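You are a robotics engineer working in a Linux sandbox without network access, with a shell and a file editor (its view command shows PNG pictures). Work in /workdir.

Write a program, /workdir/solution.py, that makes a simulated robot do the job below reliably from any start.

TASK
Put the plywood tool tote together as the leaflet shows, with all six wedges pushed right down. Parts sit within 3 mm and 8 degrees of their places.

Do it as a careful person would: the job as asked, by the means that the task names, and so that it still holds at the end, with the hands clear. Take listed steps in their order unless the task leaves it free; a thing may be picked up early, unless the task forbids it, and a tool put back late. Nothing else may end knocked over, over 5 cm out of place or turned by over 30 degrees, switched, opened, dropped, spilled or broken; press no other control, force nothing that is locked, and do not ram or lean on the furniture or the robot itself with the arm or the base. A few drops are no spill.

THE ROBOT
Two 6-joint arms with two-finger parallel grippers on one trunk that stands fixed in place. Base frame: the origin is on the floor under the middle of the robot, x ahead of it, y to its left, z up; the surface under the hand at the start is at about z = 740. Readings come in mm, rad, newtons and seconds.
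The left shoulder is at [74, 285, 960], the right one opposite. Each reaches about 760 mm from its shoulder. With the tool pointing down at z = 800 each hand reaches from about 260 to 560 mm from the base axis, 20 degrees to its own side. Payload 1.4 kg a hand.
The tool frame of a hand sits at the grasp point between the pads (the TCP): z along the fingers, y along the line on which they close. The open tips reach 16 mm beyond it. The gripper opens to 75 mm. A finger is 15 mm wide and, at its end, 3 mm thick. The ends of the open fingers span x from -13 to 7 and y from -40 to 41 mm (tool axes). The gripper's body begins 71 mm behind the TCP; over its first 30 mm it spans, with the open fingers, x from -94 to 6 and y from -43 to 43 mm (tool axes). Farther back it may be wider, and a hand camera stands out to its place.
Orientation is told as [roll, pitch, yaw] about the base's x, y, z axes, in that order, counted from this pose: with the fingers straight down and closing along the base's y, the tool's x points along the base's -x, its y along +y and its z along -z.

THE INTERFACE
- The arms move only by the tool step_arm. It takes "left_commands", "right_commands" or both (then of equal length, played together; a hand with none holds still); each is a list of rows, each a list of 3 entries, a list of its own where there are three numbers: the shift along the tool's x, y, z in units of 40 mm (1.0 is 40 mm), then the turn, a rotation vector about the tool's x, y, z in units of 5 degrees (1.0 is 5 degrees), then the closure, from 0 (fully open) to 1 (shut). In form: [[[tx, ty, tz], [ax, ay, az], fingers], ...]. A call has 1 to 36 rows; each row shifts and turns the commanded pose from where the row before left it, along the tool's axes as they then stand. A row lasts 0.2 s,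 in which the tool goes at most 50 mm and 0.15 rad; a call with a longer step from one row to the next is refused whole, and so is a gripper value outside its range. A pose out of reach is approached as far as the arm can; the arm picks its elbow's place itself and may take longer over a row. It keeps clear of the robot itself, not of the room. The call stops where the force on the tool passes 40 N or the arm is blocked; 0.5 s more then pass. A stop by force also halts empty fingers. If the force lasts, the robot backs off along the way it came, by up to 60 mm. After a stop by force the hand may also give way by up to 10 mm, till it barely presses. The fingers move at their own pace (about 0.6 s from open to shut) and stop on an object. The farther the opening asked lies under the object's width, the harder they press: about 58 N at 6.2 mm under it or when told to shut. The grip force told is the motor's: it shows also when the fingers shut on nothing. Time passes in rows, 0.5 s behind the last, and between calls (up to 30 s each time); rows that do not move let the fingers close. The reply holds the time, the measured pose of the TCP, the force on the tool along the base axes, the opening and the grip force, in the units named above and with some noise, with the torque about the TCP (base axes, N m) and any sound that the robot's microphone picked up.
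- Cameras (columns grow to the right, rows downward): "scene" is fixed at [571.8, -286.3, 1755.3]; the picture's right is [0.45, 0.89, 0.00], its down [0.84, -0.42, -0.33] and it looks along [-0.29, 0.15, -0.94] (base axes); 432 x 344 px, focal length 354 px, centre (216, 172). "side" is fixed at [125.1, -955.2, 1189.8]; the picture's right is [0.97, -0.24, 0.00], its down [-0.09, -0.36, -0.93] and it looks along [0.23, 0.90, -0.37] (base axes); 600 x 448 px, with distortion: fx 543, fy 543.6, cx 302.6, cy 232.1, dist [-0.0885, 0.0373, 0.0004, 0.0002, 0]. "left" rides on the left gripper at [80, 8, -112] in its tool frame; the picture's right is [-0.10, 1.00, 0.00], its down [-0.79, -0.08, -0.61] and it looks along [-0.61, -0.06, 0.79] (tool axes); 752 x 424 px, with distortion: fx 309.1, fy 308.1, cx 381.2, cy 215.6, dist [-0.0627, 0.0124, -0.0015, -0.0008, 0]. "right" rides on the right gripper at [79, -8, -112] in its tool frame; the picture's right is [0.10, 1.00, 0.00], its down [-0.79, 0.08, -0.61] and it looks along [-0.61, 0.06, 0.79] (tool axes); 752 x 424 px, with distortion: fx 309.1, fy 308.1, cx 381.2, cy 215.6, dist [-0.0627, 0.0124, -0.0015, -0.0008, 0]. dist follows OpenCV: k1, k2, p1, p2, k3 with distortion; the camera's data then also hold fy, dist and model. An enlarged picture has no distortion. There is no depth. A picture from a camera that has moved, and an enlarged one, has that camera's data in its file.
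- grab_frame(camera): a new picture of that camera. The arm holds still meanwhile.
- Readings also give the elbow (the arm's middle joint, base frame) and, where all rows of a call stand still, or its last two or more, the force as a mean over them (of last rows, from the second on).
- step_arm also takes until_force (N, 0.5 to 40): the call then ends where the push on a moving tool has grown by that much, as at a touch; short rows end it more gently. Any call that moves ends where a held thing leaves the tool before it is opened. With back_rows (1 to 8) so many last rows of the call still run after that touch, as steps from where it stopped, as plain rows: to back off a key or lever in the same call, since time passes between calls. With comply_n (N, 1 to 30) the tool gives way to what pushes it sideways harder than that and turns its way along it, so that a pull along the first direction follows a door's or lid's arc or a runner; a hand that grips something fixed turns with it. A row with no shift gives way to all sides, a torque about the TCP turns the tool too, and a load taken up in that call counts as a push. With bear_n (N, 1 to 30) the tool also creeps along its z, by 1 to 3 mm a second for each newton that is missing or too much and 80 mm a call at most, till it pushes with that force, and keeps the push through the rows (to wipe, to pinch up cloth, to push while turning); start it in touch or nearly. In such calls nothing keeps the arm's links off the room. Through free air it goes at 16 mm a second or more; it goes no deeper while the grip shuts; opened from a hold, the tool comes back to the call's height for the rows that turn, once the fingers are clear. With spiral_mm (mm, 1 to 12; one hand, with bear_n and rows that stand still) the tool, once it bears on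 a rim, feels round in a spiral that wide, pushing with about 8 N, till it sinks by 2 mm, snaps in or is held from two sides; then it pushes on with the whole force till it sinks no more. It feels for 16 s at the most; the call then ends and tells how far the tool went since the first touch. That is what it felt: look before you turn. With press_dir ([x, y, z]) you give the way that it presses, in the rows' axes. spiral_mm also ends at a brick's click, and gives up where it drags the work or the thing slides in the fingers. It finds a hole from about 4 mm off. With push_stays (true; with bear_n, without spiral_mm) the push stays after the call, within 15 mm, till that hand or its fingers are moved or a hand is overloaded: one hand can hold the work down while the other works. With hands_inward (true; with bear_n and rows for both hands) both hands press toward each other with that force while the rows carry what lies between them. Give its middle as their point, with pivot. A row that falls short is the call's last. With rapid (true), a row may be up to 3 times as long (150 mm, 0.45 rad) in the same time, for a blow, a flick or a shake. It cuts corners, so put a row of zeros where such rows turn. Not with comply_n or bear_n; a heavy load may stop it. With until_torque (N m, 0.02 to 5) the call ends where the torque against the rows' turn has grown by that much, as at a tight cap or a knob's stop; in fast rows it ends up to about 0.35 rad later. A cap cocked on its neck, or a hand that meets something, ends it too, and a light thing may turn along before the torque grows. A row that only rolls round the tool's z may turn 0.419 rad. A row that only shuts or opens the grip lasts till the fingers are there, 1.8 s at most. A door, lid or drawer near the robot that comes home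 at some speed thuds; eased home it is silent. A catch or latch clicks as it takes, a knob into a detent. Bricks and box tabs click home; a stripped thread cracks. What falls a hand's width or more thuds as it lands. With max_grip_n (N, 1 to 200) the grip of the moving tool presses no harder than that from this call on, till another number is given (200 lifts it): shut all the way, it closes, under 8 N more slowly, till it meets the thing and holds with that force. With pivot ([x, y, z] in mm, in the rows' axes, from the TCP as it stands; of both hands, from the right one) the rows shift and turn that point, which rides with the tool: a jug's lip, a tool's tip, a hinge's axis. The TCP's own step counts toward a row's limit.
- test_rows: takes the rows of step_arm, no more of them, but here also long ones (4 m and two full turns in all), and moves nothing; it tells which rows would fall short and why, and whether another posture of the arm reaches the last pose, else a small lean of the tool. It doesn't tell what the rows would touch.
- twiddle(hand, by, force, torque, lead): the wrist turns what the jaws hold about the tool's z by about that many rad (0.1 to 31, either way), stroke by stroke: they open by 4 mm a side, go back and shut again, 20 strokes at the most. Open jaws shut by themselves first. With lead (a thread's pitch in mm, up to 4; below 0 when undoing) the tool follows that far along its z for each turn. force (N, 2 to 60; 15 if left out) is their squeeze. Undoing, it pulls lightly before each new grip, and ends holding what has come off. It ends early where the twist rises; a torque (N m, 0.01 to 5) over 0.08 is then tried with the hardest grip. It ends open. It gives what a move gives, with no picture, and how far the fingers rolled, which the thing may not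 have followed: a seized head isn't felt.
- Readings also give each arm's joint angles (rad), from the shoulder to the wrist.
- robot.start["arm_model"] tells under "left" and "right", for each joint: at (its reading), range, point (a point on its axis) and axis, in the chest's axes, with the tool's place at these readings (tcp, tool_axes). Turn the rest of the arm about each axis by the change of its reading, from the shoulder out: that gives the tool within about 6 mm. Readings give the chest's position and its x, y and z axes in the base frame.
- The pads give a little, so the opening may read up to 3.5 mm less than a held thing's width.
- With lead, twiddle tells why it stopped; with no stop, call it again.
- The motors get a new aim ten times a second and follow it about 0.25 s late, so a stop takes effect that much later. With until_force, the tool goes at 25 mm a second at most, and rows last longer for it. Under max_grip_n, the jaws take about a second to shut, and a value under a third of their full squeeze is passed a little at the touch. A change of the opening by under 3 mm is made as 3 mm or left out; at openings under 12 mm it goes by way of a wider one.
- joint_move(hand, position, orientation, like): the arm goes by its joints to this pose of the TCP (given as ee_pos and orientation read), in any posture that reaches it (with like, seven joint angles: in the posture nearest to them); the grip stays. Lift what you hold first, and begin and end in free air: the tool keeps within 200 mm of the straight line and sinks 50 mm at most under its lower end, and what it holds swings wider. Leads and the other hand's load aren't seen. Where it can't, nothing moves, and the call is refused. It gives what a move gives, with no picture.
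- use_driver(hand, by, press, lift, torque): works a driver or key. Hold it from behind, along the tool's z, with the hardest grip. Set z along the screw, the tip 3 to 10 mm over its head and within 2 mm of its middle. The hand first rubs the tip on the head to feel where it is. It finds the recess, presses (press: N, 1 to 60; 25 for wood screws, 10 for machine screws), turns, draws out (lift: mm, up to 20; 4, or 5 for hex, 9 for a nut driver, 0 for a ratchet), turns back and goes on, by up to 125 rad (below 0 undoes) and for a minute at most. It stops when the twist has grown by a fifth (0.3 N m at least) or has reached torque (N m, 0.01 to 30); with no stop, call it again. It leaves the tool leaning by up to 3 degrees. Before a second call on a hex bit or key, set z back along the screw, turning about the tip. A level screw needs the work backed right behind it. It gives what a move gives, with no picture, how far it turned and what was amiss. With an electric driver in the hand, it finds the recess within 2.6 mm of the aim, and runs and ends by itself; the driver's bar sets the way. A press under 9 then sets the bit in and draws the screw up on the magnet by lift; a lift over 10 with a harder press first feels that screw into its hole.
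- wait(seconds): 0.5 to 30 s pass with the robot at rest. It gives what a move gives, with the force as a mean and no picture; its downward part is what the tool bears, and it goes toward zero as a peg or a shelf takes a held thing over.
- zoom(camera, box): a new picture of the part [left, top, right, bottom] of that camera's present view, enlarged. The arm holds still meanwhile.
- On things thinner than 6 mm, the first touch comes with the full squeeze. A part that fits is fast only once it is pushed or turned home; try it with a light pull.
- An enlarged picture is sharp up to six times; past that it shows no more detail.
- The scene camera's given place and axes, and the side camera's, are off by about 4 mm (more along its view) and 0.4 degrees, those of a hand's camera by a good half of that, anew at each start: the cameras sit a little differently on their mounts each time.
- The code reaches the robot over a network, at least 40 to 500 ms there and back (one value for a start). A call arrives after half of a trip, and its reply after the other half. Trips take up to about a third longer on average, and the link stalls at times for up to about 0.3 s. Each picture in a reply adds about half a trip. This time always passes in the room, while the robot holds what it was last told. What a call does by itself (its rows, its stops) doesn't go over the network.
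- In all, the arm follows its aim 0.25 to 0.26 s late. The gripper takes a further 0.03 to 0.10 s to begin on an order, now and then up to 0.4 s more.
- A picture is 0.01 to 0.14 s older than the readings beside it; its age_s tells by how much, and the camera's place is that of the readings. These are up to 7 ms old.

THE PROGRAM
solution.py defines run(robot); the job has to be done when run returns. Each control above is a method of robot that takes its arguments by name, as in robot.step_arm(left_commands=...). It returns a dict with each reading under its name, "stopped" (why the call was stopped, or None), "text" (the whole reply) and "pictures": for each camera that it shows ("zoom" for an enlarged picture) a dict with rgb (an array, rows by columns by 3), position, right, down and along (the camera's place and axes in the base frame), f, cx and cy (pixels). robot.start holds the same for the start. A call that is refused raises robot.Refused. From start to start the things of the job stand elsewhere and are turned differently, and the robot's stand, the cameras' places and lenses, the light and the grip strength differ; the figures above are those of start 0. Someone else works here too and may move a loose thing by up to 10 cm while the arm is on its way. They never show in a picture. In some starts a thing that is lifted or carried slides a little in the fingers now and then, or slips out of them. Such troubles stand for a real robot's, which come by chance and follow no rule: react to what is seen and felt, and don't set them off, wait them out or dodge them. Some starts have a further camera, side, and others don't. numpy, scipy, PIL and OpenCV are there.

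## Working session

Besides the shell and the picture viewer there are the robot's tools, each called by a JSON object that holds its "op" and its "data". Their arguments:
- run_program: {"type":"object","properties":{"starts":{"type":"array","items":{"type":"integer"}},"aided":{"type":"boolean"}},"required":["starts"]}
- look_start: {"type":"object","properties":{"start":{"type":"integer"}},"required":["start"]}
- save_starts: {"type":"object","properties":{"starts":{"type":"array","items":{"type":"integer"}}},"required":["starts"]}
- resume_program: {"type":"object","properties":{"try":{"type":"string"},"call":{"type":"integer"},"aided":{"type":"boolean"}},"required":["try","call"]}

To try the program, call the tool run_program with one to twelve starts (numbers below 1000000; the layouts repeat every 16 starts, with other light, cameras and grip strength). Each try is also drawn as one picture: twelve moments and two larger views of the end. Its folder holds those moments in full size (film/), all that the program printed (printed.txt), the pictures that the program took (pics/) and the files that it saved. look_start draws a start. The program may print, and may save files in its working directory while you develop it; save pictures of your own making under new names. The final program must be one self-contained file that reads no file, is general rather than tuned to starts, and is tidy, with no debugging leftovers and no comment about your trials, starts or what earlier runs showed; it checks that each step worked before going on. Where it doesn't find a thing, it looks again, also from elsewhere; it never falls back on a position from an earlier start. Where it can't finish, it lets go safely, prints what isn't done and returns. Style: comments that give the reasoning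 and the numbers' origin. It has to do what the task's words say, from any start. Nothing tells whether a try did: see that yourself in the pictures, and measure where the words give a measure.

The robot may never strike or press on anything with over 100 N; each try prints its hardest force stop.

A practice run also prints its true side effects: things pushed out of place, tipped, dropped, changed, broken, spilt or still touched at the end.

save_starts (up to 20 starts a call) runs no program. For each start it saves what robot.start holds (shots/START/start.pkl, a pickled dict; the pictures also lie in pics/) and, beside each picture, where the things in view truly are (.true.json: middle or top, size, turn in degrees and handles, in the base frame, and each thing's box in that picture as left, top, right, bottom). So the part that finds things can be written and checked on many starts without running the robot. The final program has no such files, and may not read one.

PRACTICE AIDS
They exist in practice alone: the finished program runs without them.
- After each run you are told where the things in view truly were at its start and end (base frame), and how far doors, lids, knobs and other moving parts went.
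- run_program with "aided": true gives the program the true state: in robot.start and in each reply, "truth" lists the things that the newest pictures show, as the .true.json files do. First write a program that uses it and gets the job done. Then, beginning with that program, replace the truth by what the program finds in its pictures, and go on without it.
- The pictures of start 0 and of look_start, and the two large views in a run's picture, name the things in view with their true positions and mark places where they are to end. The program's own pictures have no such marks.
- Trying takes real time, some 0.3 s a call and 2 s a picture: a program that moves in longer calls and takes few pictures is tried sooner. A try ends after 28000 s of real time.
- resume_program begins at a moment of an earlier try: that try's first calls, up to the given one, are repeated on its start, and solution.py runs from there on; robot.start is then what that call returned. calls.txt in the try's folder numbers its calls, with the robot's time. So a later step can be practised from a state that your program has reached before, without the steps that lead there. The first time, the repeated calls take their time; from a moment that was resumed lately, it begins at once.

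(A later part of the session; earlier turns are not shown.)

```bash
cd /workdir; ls; ls dev src; cat dev/ed.py; cat dev/cfg.py; cat solution.py; wc -l src/*
```

```text
dev
lg
mont.py
pics
runs
shots
sl
solution.py
src
start0
tmp
tr.py
unlog.py
dev:
__pycache__
basic.py
cfg.py
crop.py
crop2.py
drive.py
e1.py
ed.py
exp1.py
h.py
kin.py
lib.py
ortho.py
plot.py
raw.py
sc.py
t1.py
t10.py
t11.py
t12.py
t13.py
t14.py
t15.py
t16.py
t17.py
t18.py
t2.py
t20.py
t21.py
t22.py
t23.py
t24.py
t3.py
t4.py
t5.py
t6.py
t7.py
t8.py
t9.py

src:
a_base.py
b_shapes.py
c_fit.py
d_kin.py
e_arm.py
f_find.py
g_bench.py
h_survey.py
i_plan.py
j_work.py
k_job.py
def sub(f,a,b):
    f='/workdir/'+f;s=open(f).read(); assert s.count(a)==1,(f,s.count(a),a); open(f,'w').write(s.replace(a,b))
OV=False
TROUBLES=3
EXP='/workdir/dev/exp1.py'
RESUME='/workdir/runs/027_start0/ck_19.pkl'
import os
os.environ['OPENBLAS_NUM_THREADS']=os.environ['OMP_NUM_THREADS']='1'
import sys; sys.path.insert(0,'/workdir/dev')
import drive
def run(robot): drive.run(robot)
    94 src/a_base.py
   160 src/b_shapes.py
   256 src/c_fit.py
    65 src/d_kin.py
   307 src/e_arm.py
   148 src/f_find.py
   252 src/g_bench.py
   231 src/h_survey.py
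   286 src/i_plan.py
   363 src/j_work.py
    78 src/k_job.py
  2240 total
```

```bash
cd /workdir; cat dev/e1.py; cat dev/drive.py
```

```text
from ed import sub
# shapes: more points on short edges
sub('b_shapes','''    """A union of convex solids, with points spread along its outer edges. The first solid's edges may be rounded."""

    def __init__(self, solids, step=None, rounding=0.0):
        self.solids = solids
''','''    """A union of convex solids, with points step mm apart along its outer edges, or at least
    so many on each where the short edges matter. The first solid's edges may be rounded."""

    def __init__(self, solids, step=None, rounding=0.0, least=1):
        self.solids, self.least = solids, least
''')
sub('b_shapes','''            count = max(1, round(norm(b - a) / step), 4 * (step < 4))       # the wedge's short edges matter most
''','''            count = max(round(norm(b - a) / step), min(self.least, round(norm(b - a) / 1.5)))
''')
sub('b_shapes','mirrored(pierced_tongue(0, 10, -8, 8)), 6, 1.2)','mirrored(pierced_tongue(0, 10, -8, 8)), 6, 1.2, 9)')
sub('b_shapes','-SHANK, -SHANK)])], 3, 1.1)','-SHANK, -SHANK)])], 3, 1.1, 4)')
sub('b_shapes','''BLOCK_HOLES = ''','''WEIGHTS = {END: 1.0, SIDE: 0.7, DIVIDER: 0.4, BAR: 0.55, WEDGE: 0.04}      # N, by their volumes at 0.65 g/cm3
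BLOCK_HOLES = ''')
sub('e_arm','Shape([np.vstack(rings[:2]), np.vstack(rings[1:]), base], 3)','Shape([np.vstack(rings[:2]), np.vstack(rings[1:]), base], 3, least=4)')
# trunk: the mounts are larger
sub('e_arm','box(20, 100, 260, 340, -110, -30), box(20, 100, -340, -260, -110, -30)])','box(10, 115, 245, 355, -110, 0), box(10, 115, -355, -245, -110, 0)])')
sub('e_arm','''            if reply["stopped"]:
                self.reset_aim(self.read_pose(reply))
                return reply["stopped"]
''','''            if reply["stopped"] or "out of reach" in reply["text"]:
                self.reset_aim(self.read_pose(reply))
                return reply["stopped"] or f"the {self.side} hand has fallen short of its aim"
''')
sub('e_arm','''"""After a stop the aim is unknown;''','''"""After a stop or a row that fell short the aim is unknown;''')
sub('e_arm','''        return self.run(np.stack([np.interp(at, rows, column) for column in fine.T], 1) + self.bias)
''','''        path = np.stack([np.interp(at, rows, column) for column in fine.T], 1)
        return self.run([q + self.allowance(q) for q in path])

    def allowance(self, q):
        """What the aim has to lie beyond the angles q for the soft joints to get there with their load."""
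        if not self.held:
            return self.bias
        lever = forward(q, self.foot)[0][:3, :3] @ apply(self.held.local, self.held.shape.middle)
        return self.bias + self.yielding(q, WEIGHTS[self.held.shape] * Z, lever)

    def yielding(self, q, force, lever):
        """How far the joints give under a force that acts at lever from the TCP."""
        return jacobian(q, self.foot).T @ np.r_[force, cross(lever, force)] / 1000 / STIFFNESS
''')
sub('e_arm','''        wrench = np.r_[force, cross(FINGERTIP * T[:3, 2] if point is None else point - T[:3, 3], force)]
        J = jacobian(path[-1], self.foot)
        push = J.T @ wrench / 1000 / STIFFNESS
''','''        push = self.yielding(path[-1], force, FINGERTIP * T[:3, 2] if point is None else point - T[:3, 3])
        J = jacobian(path[-1], self.foot)
''')
sub('e_arm','''        return self.run(path + self.bias + np.outer(swings, SHAKE) + lead + pushes)
''','''        return self.run(path + self.allowance(path[-1]) + np.outer(swings, SHAKE) + lead + pushes)

    def stir(self, axis, radius):
        """Takes the aim twice round a circle about the axis, as one feels for an opening."""
        rows = np.arange(1, 21)
        size = np.minimum(np.minimum(rows, rows[-1] - rows) / 3, 1)
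        spoke = radius * unit(cross(axis, X + Z))       # neither an upright nor a level axis lies along this
        circle = [np.r_[rot(axis * row * np.pi / 4) @ spoke, 0, 0, 0] for row in rows]
        swings = np.linalg.solve(jacobian(self.q, self.foot), np.transpose(circle)).T + np.outer((-1) ** rows, SHAKE)
        return self.run(self.aim + size[:, None] * swings)
''')
sub('e_arm','self.q + self.bias])','self.q + self.allowance(self.q)])')
sub('e_arm','''        return self.gap > self.grasp["width"] - 6       # the pads give by up to 3.5 mm, and the bar may roll
''','''        return -3.8 < self.gap - self.grasp["width"] < 2        # the pads give by up to 3.5 mm
''')
# grasps
sub('i_plan','''# T is the hand in the part's frame, depth the way from where the fingertips first pass the part.
GRASP = np.dtype([("T", float, (4, 4)), ("width", float), ("depth", float), ("cost", float)])
''','''# T is the hand in the part's frame and width the part's between the pads; come and span are the same
# before the fingers shut. Depth is the way from where the fingertips first pass the part.
GRASP = np.dtype([("T", float, (4, 4)), ("width", float), ("come", float, (4, 4)), ("span", float), ("depth", float), ("cost", float)])
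''')
sub('i_plan','''        grasps.append((pose(tip - FINGERTIP * z, np.c_[cross(y, z), y, z]), width, depth, cost(tip, lean)))
''','''        T = pose(tip - FINGERTIP * z, np.c_[cross(y, z), y, z])
        grasps.append((T, width, T, width, depth, cost(tip, lean)))
''')
sub('i_plan','''def backed(hands, way):''','''def bar_grasps(axis, width, down, rolls):
    """Far out the hand can only point outward. It may come rolled round the bar by up to some
    10 degrees less than the angle of the bar's diagonal; the shutting pads then roll the bar flat."""
    flat = pinches(BAR, [x * X + 7 * down for x in (-124, 124)], axis, width, range(-60, 61, 10), lambda tip, lean: abs(lean) / 100, down)
    grasps, rolls = np.tile(flat, len(rolls)), np.repeat(rolls, len(flat)) * DEG
    grasps["come"][:, :3] = Rotation.from_rotvec(np.outer(rolls, X)).as_matrix() @ grasps["T"][:, :3]
    grasps["span"] = width * np.cos(rolls) + (36 - width) * np.abs(np.sin(rolls))
    grasps["cost"] += 2 * np.abs(rolls)
    return grasps


def backed(hands, way):''')
sub('i_plan','''    # Far out the hand can only point outward; it then holds the bar by two opposite edges.
    BAR: np.concatenate([pinches(BAR, [(x, 0, 0) + roll @ (-6 * Z * bool(a) - 2 * Z) for x in (-124, 124)], roll @ Y,
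                                 20 * roll[1, 1] + 16 * abs(roll[1, 2]), range(-60, 61, 10),
                                 lambda tip, lean: abs(lean) / 100 + bool(a) * (0.7 + abs(abs(a) - 35) / 20), roll @ -Z)
                         for a in (0, -18, 18, -26, 26, -35, 35, -45, 45) for roll in [rot(X * a * DEG)]]),
''','''    BAR: np.concatenate([bar_grasps(Y, 20, -Z, [0, -13, 13, -26, 26]),
                         bar_grasps(Z, 16, Y, [-22, -30, -38]), bar_grasps(Z, 16, -Y, [22, 30, 38])]),
''')
sub('i_plan','''         "side": (50,''','''         "rest": (0, [(0, 0, 0)] + [(s * tilt, 0, tilt / 8) for tilt in (13, 26, 35) for s in (1, -1)]),
         "side": (50,''')
sub('i_plan','''        hands, wide = part.T @ grasps["T"], grasps["width"] + GAPE
''','''        hands, wide = part.T @ grasps["come"], grasps["span"] + GAPE
''')
sub('i_plan','''            ways += [Seat(self.kind, self.shape, self.on, T @ half, rot(turn) @ self.way, left, cost) for half in (np.eye(4), HALF_TURN)]
''','''            way = rot(turn) @ self.way if self.depth else self.way
            ways += [Seat(self.kind, self.shape, self.on, T @ half, way, left, cost) for half in (np.eye(4), HALF_TURN)]
''')
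sub('i_plan','''            cost = abs(tilt) / 5 + abs(yaw) / 4 + 0.5 * bool(left)
''','''            cost = abs(tilt) / (5 if self.depth else 20) + abs(yaw) / 4 + 0.5 * bool(left)
''')
sub('i_plan','''    def plan(self, parts, seats, allow=0.0):''','''    def shunning(self, arm, hands):
        """A cost for hand poses within some 50 mm and 20 degrees of one at which a move has failed."""
        costs = np.zeros(len(hands))
        for T in arm.failures:
            squared_angle = 3 - (hands[:, :3, :3] * T[:3, :3]).sum((1, 2))
            costs += 2.5 * np.exp(-(norm(hands[:, :3, 3] - T[:3, 3], axis=1) / 50) ** 2 - squared_angle / (20 * DEG) ** 2)
        return costs

    def plan(self, parts, seats, allow=0.0):''')
sub('i_plan','''        takings = [np.array([self.rate_taking(arm, part, grasps, allow) for part in parts]) + grasps["cost"]
                   for arm in self.arms] if parts and seats else []
''','''        takings = [np.array([self.rate_taking(arm, part, grasps, allow) + self.shunning(arm, part.T @ grasps["come"]) for part in parts])
                   + grasps["cost"] for arm in self.arms] if parts and seats else []
''')
sub('i_plan','''                        costs = taking[:, able] + self.rate_seating(arm, parts[0], way, grasps[able], allow)
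''','''                        costs = (taking[:, able] + self.rate_seating(arm, parts[0], way, grasps[able], allow) +
                                 self.shunning(arm, way.at() @ grasps["T"][able]))
''')
sub('e_arm','''        self.busy = False           # holding''','''        self.failures = []          # poses at which a move has failed
        self.busy = False           # holding''')
sub('j_work','''            return backed(part.T @ grasp["T"], back)''','''            return backed(part.T @ grasp["come"], back)''')
sub('j_work','''        arm.opening, arm.grasp = grasp["width"] + GAPE, grasp
''','''        arm.opening, arm.grasp = grasp["span"] + GAPE, grasp
        arm.failures.append(hand())     # till it has worked
''')
sub('j_work','''        if not arm.has_hold() or arm.gap > grasp["width"] + 2:
            arm.set_opening(grasp["width"] + GAPE)
            raise Trouble(f"the fingers have missed the {part.name}")
''','''        if not arm.has_hold():
            arm.set_opening(grasp["span"] + GAPE)
            self.doubted.add(part)
            raise Trouble(f"the fingers have missed the {part.name}")
        arm.failures.pop()
''')
sub('j_work','''        self.watch(arm, slip=3.0 if grasp["width"] > 21 else 1.0)''','''        self.watch(arm, slip=1.0 if grasp["span"] == grasp["width"] else 2.0)''')
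sub('j_work','''        """How a held part may lie between the pads: it slides by slip mm and swings about the fingertips.
        The bar, held by two edges, may also roll."""
        part = arm.held
        basis = loose((slip, 0.3, slip), (0.6, 1.5 * slip, 0.7), arm.hand.T, apply(arm.hand.T, FINGERTIP * Z) - part.T[:3, 3])
        return np.hstack([basis, loose(0, (3 * slip, 0, 0), part.T)]) if arm.grasp["width"] > 21 else basis
''','''        """How a held part may lie between the pads: it slides by slip mm and swings about the fingertips."""
        return loose((slip, 0.3, slip), (0.6, 1.5 * slip, 0.7), arm.hand.T, apply(arm.hand.T, FINGERTIP * Z) - arm.held.T[:3, 3])
''')
sub('j_work','''        def passes(gate):
            for _ in range(3):
                must(arm.settle(hand(gate + 6, up * Z), miss))
                look(gate)
                if miss() < 1:
                    break
            if up:
                must(arm.line(hand(gate + 7, -1.5 * Z), 3, 0.8, 2))
                push(gate + 7, 0)
            aside = np.zeros(3)
            for _ in range(2):
                push(max(gate - 14, way.left), 4 if up else 0, aside, 4 if up else 3)
                if look(gate) < max(gate - 6, way.left + 2.5):
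                    return True
                # It has met the rim; sliding on it toward the opening often lets it drop in.
                aside = np.clip(1.2 * offsets(part, way)[1].mean(0), -6, 6)
            return False
''','''        def passes(gate):
            for _ in range(3):
                must(arm.settle(hand(gate + 5.5, up * Z), miss))
                look(gate)
                if miss() < 1:
                    break
            if up:
                must(arm.line(hand(gate + 7, -1.5 * Z), 3, 0.8, 2))
                push(gate + 7, 0)
                push(gate - 14, 4)
            else:
                push(gate - lead - 7, 0, pace=3)
            aside = np.zeros(3)
            for radius in (2.5, 3.5, 5):
                if look(gate) < gate - lead - 2.5:
                    return True
                # It has met the rim. Pressed on lightly, it is slid toward the opening and round it.
                aside = np.clip(aside + offsets(part, way)[1].mean(0), -6, 6)
                push(gate - lead - 1, 2.5, aside)
                must(arm.stir(way.direction(), radius))
                say("   stirred", radius, aside.round(1))
            return look(gate) < gate - lead - 2.5
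''')
sub('j_work','''        def hand(short, aside=0.0 * Z):''','''        lead = 3.5 * (way.kind in ("end", "bar"))       # a tongue may still stick on its chamfer

        def hand(short, aside=0.0 * Z):''')
sub('j_work','''where nothing drags it

        lead''','''where nothing drags it
        lead''')
sub('j_work','''                must(arm.line(hand(gate + 20), 10, 0.8))
                eyes = self.helper_for(arm, way, gate)
                look(gate)
            if not any(passes(gate) for _ in range(4)):
                raise Trouble(f"the {part.name} doesn't go in")
        beyond = 0.0
        for newtons in [] if way.left else way.pushes:
            push(-beyond, newtons)
            short = look(0)
            if (-1.0 if part.shape is BAR else -np.inf) < short < 1.0:
                break
            beyond += short * (part.shape is BAR)       # it has no stop, and friction holds it back
        arm.relax()
        return eyes
''','''                # Borne on the window's sill, the bar adds more to the tote's hold on the table than to its drag.
                for short in np.linspace(gates[0] - 15, gate + 20, 5)[1:]:
                    must(arm.line(hand(short, -3 * Z), 8, 0.8, 1))
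                    if look(gates[0]) > short + 20:
                        raise Trouble("the bar drags the tote along")
                eyes = self.helper_for(arm, way, gate)
                look(gate)
            if not any(passes(gate) for _ in range(3)):
                raise Trouble(f"the {part.name} doesn't go in")
        beyond = 0.0
        for newtons in [0] if way.left else way.pushes:
            push(way.left - beyond, newtons)
            short = look(0)
            if (-0.8 if part.shape is BAR else -np.inf) < short < 0.8:
                break
            beyond += short * (part.shape is BAR)       # it has no stop, and friction holds it back
        arm.relax()
        if way.depth and short > way.gates[-1] - 2.5:
            raise Trouble(f"the {part.name} isn't far enough in to be let go")
        return eyes
''')
sub('k_job','''        eyes = self.feed(arm, way)
''','''        arm.failures.append(way.at() @ inv(part.local))     # till it has worked
        eyes = self.feed(arm, way)
        arm.failures.pop()
''')
sub('../dev/h','dict(push=np.zeros(6),','dict(failures=[],push=np.zeros(6),')
"""dev driver: runs the job step by step, with checkpoints; settings in /workdir/dev/cfg.py"""
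import h
from h import *
def run(robot):
    cfg={};exec(open('/workdir/dev/cfg.py').read(),cfg)
    h.OV=cfg.get('OV',True)
    h.VERBOSE=cfg.get('VERBOSE',False)
    robot=begin(robot)
    def main():
        if cfg.get('RESUME'):
            job=load(cfg['RESUME']);attach(job,robot);patch(job);robot.n=int(cfg['RESUME'].split('_')[-1][:-4])
        else:
            job=Job(robot);job.survey();job.steps=job.seats()
        if cfg.get('EXP'): exec(open(cfg['EXP']).read(),{**vars(h),'job':job,'robot':robot});return
        n=troubles=0;upset=getattr(job,'upset',False)
        while job.open_seats() and n<cfg.get('STEPS',99):
            job.upset=upset;keep(f'ck_{robot.n}',job);say('CHECKPOINT',robot.n,'cpu',round(time.process_time()))
            try:
                if upset: job.recover();upset=False
                else: job.step();n+=1
            except Trouble as t:
                say('TROUBLE',t);print('TROUBLE',robot.n,t);troubles+=1;upset=True
                if troubles>cfg.get('TROUBLES',3): break
        job.upset=upset;keep(f'ck_{robot.n}',job);say('CHECKPOINT',robot.n,'cpu',round(time.process_time()))
        print('open:',[s.kind for s in job.open_seats()])
        if not job.open_seats():
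            for a in job.arms: job.park(a,105)
    guarded(main)
```

```bash
cd /workdir; cp -r src tmp/src_before_e1; cp dev/h.py tmp/h_before_e1.py; cat > dev/ed.py <<'E'
def sub(f,a,b):
    f='/workdir/'+f if f.endswith('.py') else '/workdir/src/'+f+'.py'
    s=open(f).read(); assert s.count(a)==1,(f,s.count(a),a); open(f,'w').write(s.replace(a,b))
E
printf "OV='keep'\nTROUBLES=3\n" > dev/cfg.py; cd dev; python e1.py; cat h.py; cat t10.py
```

```text
"""dev harness: records calls, saves overlays of fits, checkpoints"""
import lib,copyreg,traceback,io
from lib import *
_names={id(v):k for k,v in vars(lib).items() if isinstance(v,Shape)}
for i,s in enumerate(FINGERS): _names[id(s)]=f'FINGERS[{i}]'
for i,s in enumerate(LINKS): _names[id(s)]=f'LINKS[{i}]'
def _shape(n): return eval(n,vars(lib))
copyreg.pickle(Shape,lambda s:(_shape,(_names[id(s)],)))
def _shape_name(s): return _names.get(id(s))
def _none(): return None
class Spy:
    def __init__(s,robot):
        s.robot=robot;s.start=robot.start;s.Refused=robot.Refused;s.n=0;s.time=robot.start['time'];s.last=robot.start;s.truth=robot.start.get('truth');s.log=[];s.worst=0
    def __reduce__(s): return (_none,())
    def __getattr__(s,name):
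        f=getattr(s.robot,name)
        def call(**k):
            s.n+=1
            r=f(**k);s.time=r.get('time',s.time)
            if 'left_ee_pos' in r: s.last=r
            if r.get('truth') is not None and r.get('pictures'): s.truth=r['truth']
            if r.get('stopped'): say('  !! stopped:',r['stopped'])
            t=r.get('text','')
            for line in t.splitlines():
                if 'sound' in line.lower() or 'hear' in line.lower(): say('  !! ',line[:150])
            s.log.append((s.n,name,k,{a:b for a,b in r.items() if a not in('pictures','truth')}))
            return r
        return call
spy=None;LOG=None;OV=True;count=[0]
def say(*a):
    LOG.write(f'[{spy.n:4d} {spy.time:6.1f}] '+' '.join(str(x) for x in a)+'\n');LOG.flush()
lib.say=say
_fit=Bench.fit
def fit(self,pictures,free=None,tries=2,**k):
    before={t:t.T for t in self.things+[a.hand for a in self.arms]};t0=time.process_time()
    pre=dumps((self,pictures,free,tries,k)) if OV=='keep' else None
    f=_fit(self,pictures,free,tries,**k)
    count[0]+=1;tag=f'{spy.n:04d}_{count[0]%10}'
    txt=[]
    for b in f.free:
        if b in before:
            d=difference(b.T,before[b])
            if norm(d[:3])>1 or norm(d[3:])>DEG: txt.append(f'{b.name[:5]}:{d[:3].round(1).tolist()}{(d[3:]/DEG).round(1).tolist()}'.replace(' ',''))
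    sup=' '.join(f'{b.name[:3]}{f.seen(b)[0]}/{f.seen(b)[1]*100:.0f}' for b in f.shown if f.seen(b)[0]>8 and (f.seen(b)[1]<.6 or (free and b in free) or b.name=='floor'))
    say(f'  fit {tag} {"".join(p.camera.name[0] for p in pictures)} {time.process_time()-t0:.1f}s',' '.join(txt),'|',sup)
    if OV:
        ims=[overlay(f,i) for i in range(len(pictures))]
        h=max(i.shape[0] for i in ims)
        cv2.imwrite(f'o{tag}.jpg',np.hstack([np.pad(i,((0,h-i.shape[0]),(0,0),(0,0))) for i in ims])[...,::-1],[1,88])
        if pre: open(f'f{tag}.pkl','wb').write(pre)
    return f
Bench.fit=fit
def _pic(camera,rgb,f,centre,dist,size):
    d={'f':f[0],'fy':f[1],'cx':centre[0]+.5,'cy':centre[1]+.5,'dist':dist,'size':size}
    if rgb is not None: d['rgb']=cv2.imdecode(rgb,1)
    return Picture(d,camera)
copyreg.pickle(Picture,lambda p:(_pic,(p.camera,None if p.rgb is None else cv2.imencode('.png',p.rgb)[1],p.f,p.centre,p.dist,p.size)))
def dumps(x): return pickle.dumps(x)
def keep(name,x): open(name+'.pkl','wb').write(dumps(x))
def load(path): return pickle.load(open(path,'rb'))
def attach(job,robot):
    job.robot=robot
    for a in job.arms: a.robot=robot
def begin(robot):
    global spy,LOG
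    spy=Spy(robot);LOG=open('log.txt','w');return spy
def offline():
    global spy,LOG,OV
    class S: n=0;time=0
    spy=S();LOG=sys.stdout;OV=False
_picture=Bench.picture
PICS=[]
def picture(self,*a,**k):
    p=_picture(self,*a,**k)
    if OV=='keep': keep(f'p{spy.n:04d}',(self,p,a,k))
    return p
Bench.picture=picture
def guarded(f):
    try: f()
    except Exception:
        say(traceback.format_exc());print(traceback.format_exc().strip().splitlines()[-1][:200])
    keep('calls',spy.log)

_run=Arm.run
def run_(self,path):
    r=_run(self,path)
    if VERBOSE: say('      ran',len(path),'lag',((self.aim-self.q)/DEG).round(2),'F',spy.last[self.side+'_wrist_force'])
    return r
VERBOSE=False
Arm.run=run_

def patch(job):
    for a in job.arms:
        for k,v in dict(failures=[],push=np.zeros(6),grasp=None,goal=None,tries=0,way_out=None,lie=a.held and a.held.local).items(): a.__dict__.setdefault(k,v)
    job.__dict__.setdefault('missing',[]);job.__dict__.setdefault('doubted',set())
    if hasattr(job,'steps') and not hasattr(job.steps[0][0],'kind'): job.steps=job.seats()
def surveyed(s):
    b=load(sorted(glob.glob(f'/workdir/runs/02[01]_start{s}/ck_*.pkl'))[0]);patch(b);return b
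from h import *
offline()
def desc(c,arm,g,way):
    T=way.at()@g['T'];lean=np.sign(T[2,0])*np.arccos(-T[2,2])/DEG
    return f"{way.kind[:2]}{way.at()[:3,3].round() if way.kind=='table' else ''}:{arm.side[0]}{c:.1f}/{lean:.0f}"+(f"w{g['width']:.0f}" if way.kind=='bar' else '')+(f"A{way.cost:.1f}" if way.cost else '')
for s in [int(a) for a in sys.argv[1:]]:
    b=surveyed(s);b.steps=b.seats();t0=time.time();out=[]
    while b.open_seats() and len(out)<25:
        try: part,seat,c,arm,g,way=b.next_move()
        except Trouble as t: out.append(str(t)+str([x.local[:3,3] for x in b.open_seats()]));break
        out.append(desc(c,arm,g,way));part.ride_on(None if seat.kind=='table' else seat.on);part.T=seat.at()
        if seat.kind not in('block','table','rest'): seat.part=part;part.home=seat.local
        if seat.kind=='end' and len(b.open_seats())==1:
            out+=[f'LOOSE{w.T[:3,3].round()}{w.T[:3,:3].round(1).tolist()}' for w in b.spare_parts(WEDGE) if w.parent is None]
    print(s,' '.join(out),round(time.time()-t0),'s',flush=True)
```

```bash
cd /workdir; cat src/a_base.py src/b_shapes.py
```

```text
import itertools

import cv2
import numpy as np
from scipy.spatial import ConvexHull
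from scipy.spatial.transform import Rotation

# ---------------------------------------------------------------------------
# Poses (4 x 4 matrices; mm and rad unless a name says degrees)
# ---------------------------------------------------------------------------

X, Y, Z = np.eye(3)
DEG = np.pi / 180
TOOL_DOWN = np.diag([-1.0, 1.0, -1.0])      # tool axes at orientation [0, 0, 0]
HALF_TURN = np.diag([-1.0, -1.0, 1.0, 1.0])     # about z; it leaves every part as it is
norm = np.linalg.norm


class Trouble(Exception):
    """A step has not worked."""


def must(stopped):
    """Moves return why they were stopped, or None."""
    if stopped:
        raise Trouble(stopped)


def unit(v):
    return np.asarray(v, float) / max(norm(v), 1e-12)


def cross(a, b):
    """np.cross for the last axis, without its overhead."""
    return a[..., [1, 2, 0]] * b[..., [2, 0, 1]] - a[..., [2, 0, 1]] * b[..., [1, 2, 0]]


def rot(vector):
    return cv2.Rodrigues(np.asarray(vector, float))[0]


def rotvec(R):
    return Rotation.from_matrix(R[:3, :3]).as_rotvec()


def pose(p=(0, 0, 0), R=None):
    T = np.eye(4)
    T[:3, 3] = p
    if R is not None:
        T[:3, :3] = R
    return T


def flat_pose(x, y, z, yaw):
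    return pose((x, y, z), rot(Z * yaw))


def inv(T):
    return pose(-T[:3, :3].T @ T[:3, 3], T[:3, :3].T)


def apply(T, points):
    return np.asarray(points, float) @ T[:3, :3].T + T[:3, 3]


def carried(T, points):
    """Points (n, m, 3) or (m, 3), taken along by each of the poses T (n, 4, 4)."""
    return points @ T[:, :3, :3].transpose(0, 2, 1) + T[:, None, :3, 3]


def shifted(T, v):
    return pose(v) @ T


def twisted(T, twist, pivot=None):
    """T shifted by twist[:3] and turned by twist[3:] about pivot (base axes)."""
    pivot = T[:3, 3] if pivot is None else pivot
    R = rot(twist[3:])
    return pose(R @ (T[:3, 3] - pivot) + pivot + twist[:3], R @ T[:3, :3])


def difference(A, B):
    """The twist that takes pose B to pose A."""
    return np.r_[A[:3, 3] - B[:3, 3], rotvec(A[:3, :3] @ B[:3, :3].T)]


def heading(T):
    return np.arctan2(T[1, 0], T[0, 0])


def angle_between(a, b):
    return np.arccos(np.clip(unit(a) @ unit(b), -1, 1))


# ---------------------------------------------------------------------------
# Solid models. Sizes were measured in enlarged pictures of the parts.
# ---------------------------------------------------------------------------

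def box(x0, x1, y0, y1, z0, z1):
    return np.array(list(itertools.product((x0, x1), (y0, y1), (z0, z1))), float)


def slab(outline, thickness=9.0):
    """A convex outline in x and z, cut from the 9 mm ply."""
    return np.array([(x, s * thickness / 2, z) for x, z in outline for s in (-1, 1)], float)


def strip(x0, x1, z0, z1):
    return box(x0, x1, -4.5, 4.5, z0, z1)


def mirrored(solids):
    """The solids and their mirror images across x = 0."""
    return solids + [s * (-1, 1, 1) for s in solids]


class Shape:
    """A union of convex solids, with points step mm apart along its outer edges, or at least
    so many on each where the short edges matter. The first solid's edges may be rounded."""

    def __init__(self, solids, step=None, rounding=0.0, least=1):
        self.solids, self.least = solids, least
        faces = [self._planes(s) for s in solids]
        most = max(len(f) for f in faces)
        self.planes = np.array([np.vstack([f] + [f[:1]] * (most - len(f))) for f in faces])
        self.corners = np.vstack(solids)
        self.low, self.high = self.corners.min(0), self.corners.max(0)
        self.middle = (self.low + self.high) / 2
        self.radius = norm(self.corners - self.middle, axis=1).max()
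        self.edge = np.zeros((0, 14))
        if step:
            self.edge = np.vstack([self._edge_points(s, f, step, rounding * (s is solids[0])) for s, f in zip(solids, faces)])
        self.outline = self.edge[np.unique((self.edge[:, :3] / 9).round(), axis=0, return_index=True)[1], :3]

    @staticmethod
    def _planes(solid):
        planes = ConvexHull(solid).equations
        return planes[np.unique(planes.round(4) + 0.0, axis=0, return_index=True)[1]]

    def _edge_points(self, solid, planes, step, rounding):
        """Rows of point, direction, the two faces' normals, length and rounding. Seams,
        where a face is covered by a neighbouring solid, are left out."""
        on = np.abs(solid @ planes[:, :3].T + planes[:, 3]) < 1e-3
        rows = [np.zeros((0, 14))]
        for i, j in itertools.combinations(range(len(planes)), 2):
            ends = solid[on[:, i] & on[:, j]]
            if len(ends) < 2:
                continue
            n1, n2 = planes[i, :3], planes[j, :3]
            along = unit(cross(n1, n2))
            a, b = ends[(ends @ along).argmin()], ends[(ends @ along).argmax()]
            if norm(b - a) < 3:
                continue
            count = max(round(norm(b - a) / step), min(self.least, round(norm(b - a) / 1.5)))
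            points = a + np.outer((np.arange(count) + 0.5) / count, b - a)
            bare = np.ones(count, bool)
            for n, other in ((n1, n2), (n2, n1)):
                bare &= self.distance(points + 0.1 * n - 0.3 * unit(other - n * (n @ other))) > 0
            rest = np.r_[along, n1, n2, norm(b - a) / count, rounding]
            rows.append(np.hstack([points[bare], np.tile(rest, (bare.sum(), 1))]))
        return np.vstack(rows)

    def _heights(self, points):
        """Height of each point over each face: faces, solids, points."""
        planes = self.planes.transpose(1, 0, 2)
        return planes[..., :3] @ points.T + planes[..., 3:]

    def distance(self, points):
        """Distance to the shape, negative inside; too small by a little near corners."""
        return self._heights(points).max(0).min(0)

    def hides(self, eye, points, margin):
        """Which points the shape, grown by margin, hides from the eye; a camera's own housing hides none."""
        a = self._heights(eye[None]) - margin
        if a.max(0).min() < 0:
            return np.zeros(len(points), bool)
        b = self._heights(points) - margin
        crossing = a / np.where(np.abs(a - b) < 1e-9, 1e-9, a - b)
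        enter = np.where(a > 0, np.where(b > 0, 2.0, crossing), 0.0).max(0)
        leave = np.where((a <= 0) & (b > 0), crossing, 1.0).min(0)
        return (enter < leave).any(0)


def pierced_tongue(y, half_width, z0, z1):
    """The last 38 mm of a tenon or of the bar: a 12.6 x 9 mm wedge hole and a
    tip with a 2 mm lead."""
    y0, y1 = y - half_width, y + half_width
    tip = np.vstack([box(122.3, 135, y0, y1, z0, z1), box(138, 138, y0 + 2, y1 - 2, z0 + 2, z1 - 2)])
    return [box(100, 109.7, y0, y1, z0, z1), box(109.7, 122.3, y0, y - 4.5, z0, z1),
            box(109.7, 122.3, y + 4.5, y1, z0, z1), tip]


TABLE = 740.0
HOLE_X = 116.0          # wedge holes, from the middle of the floor or the bar
END_X = 104.5           # middle of an end panel when it is home
TENON_Y = 30.0
SIDE_Y = 55.5
DIVIDER_X = 33.3
DECK_Z = 36.0           # top of the floor and its tenons over the table
WINDOW_Z = 126.0        # middle of the ends' windows
SHANK, HEAD = 21.0, 26.0

# The floor's frame lies on the table under its middle, x along it.
FLOOR = Shape([box(-100, 100, -60, 60, 24, 36)] + mirrored(
    [box(62, 82, -57, 57, 0, 24)] + pierced_tongue(TENON_Y, 13, 24, 36) + pierced_tongue(-TENON_Y, 13, 24, 36)), 6, 1.2)
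# A panel's frame lies at the middle of its lower edge, x along that edge.
END = Shape([strip(-80, 80, 0, 23.2), strip(-16.2, 16.2, 23.2, 36.8), strip(-80, 80, 36.8, 63),
             strip(-50.5, 50.5, 63, 90), slab([(-44, 90), (44, 90), (34.3, 117.2), (-34.3, 117.2)]),
             slab([(-28, 134.8), (28, 134.8), (24, 146), (18, 150), (-18, 150), (-24, 146)])] + mirrored(
    [strip(43.8, 80, 23.2, 36.8), strip(60.5, 80, 63, 90),
     slab([(10.8, 117.2), (34.3, 117.2), (28, 134.8), (10.8, 134.8)])]), 6)
SIDE = Shape([strip(-99.5, 99.5, 0, 27), strip(-28.3, 28.3, 27, 54)] + mirrored(
    [strip(109.5, 121, 0, 27), strip(38.3, 121, 27, 54)]), 6)
DIVIDER = Shape([strip(-50.5, 50.5, 0, 27), strip(-72, 72, 27, 54)] + mirrored([strip(60.5, 72, 0, 27)]), 6)
BAR = Shape([box(-100, 100, -10, 10, -8, 8)] + mirrored(pierced_tongue(0, 10, -8, 8)), 6, 1.2, 9)
# A wedge's frame lies under its head, x across the head's 12 mm.
WEDGE = Shape([box(-6, 6, -8, 8, 0, HEAD), box(-6, 6, -4.2, 4.2, -8.5, 0),
               np.vstack([box(-6, 6, -4.2, 4.2, -8.5, -8.5), box(-4, 4, -3, 3, -SHANK, -SHANK)])], 3, 1.1, 4)
WEIGHTS = {END: 1.0, SIDE: 0.7, DIVIDER: 0.4, BAR: 0.55, WEDGE: 0.04}      # N, by their volumes at 0.65 g/cm3
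BLOCK_HOLES = 46.0 * np.arange(6) - 115
BLOCK = Shape([box(-138, 138, -20, -5, 0, 28), box(-138, 138, 5, 20, 0, 28)] +
              [box(max(x - 39, -138), x - 7, -5, 5, 0, 28) for x in BLOCK_HOLES] + [box(122, 138, -5, 5, 0, 28)], 7)
# A holder's x runs along its panels, which stand 55 mm apart on its 9 mm base.
HOLDER = Shape([box(-135, 135, -85, 85, 0, 9)] + mirrored(
    [box(24, 36, a, b, 9, 25) for a, b in ((-83, -60), (-50, -5), (5, 50), (60, 83))]), 8)
REST = Shape([box(-90, 90, -20, 20, 0, 9)] + mirrored([box(64, 76, -20, 20, 9, 19)]), 8)
# The leaflet's board leans back toward +x from its lower edge.
LEAFLET = Shape([np.array([(x + back, y, z) for x, z in ((0, 2), (148, 271)) for y in (-210, 210) for back in (0, 3)])], 12)


class Body:
    """A shape at a pose, which may ride on another body."""

    def __init__(self, name, shape=None, T=None, parent=None, margin=-0.3):
        self.name, self.shape, self.parent, self.margin = name, shape, parent, margin
        self.local = np.eye(4) if T is None else T
        self.slack = 1.5        # mm by which its place on the table may be off
        self.home = None        # for a part of the tote, where it belongs on its parent

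    @property
    def T(self):
        return self.local if self.parent is None else self.parent.T @ self.local

    @T.setter
    def T(self, T):
        self.local = T if self.parent is None else inv(self.parent.T) @ T

    def ride_on(self, parent):
        T = self.T
        self.parent = parent
        self.T = T

    def rides_on(self, other):
        return self is other or (self.parent is not None and self.parent.rides_on(other))
```

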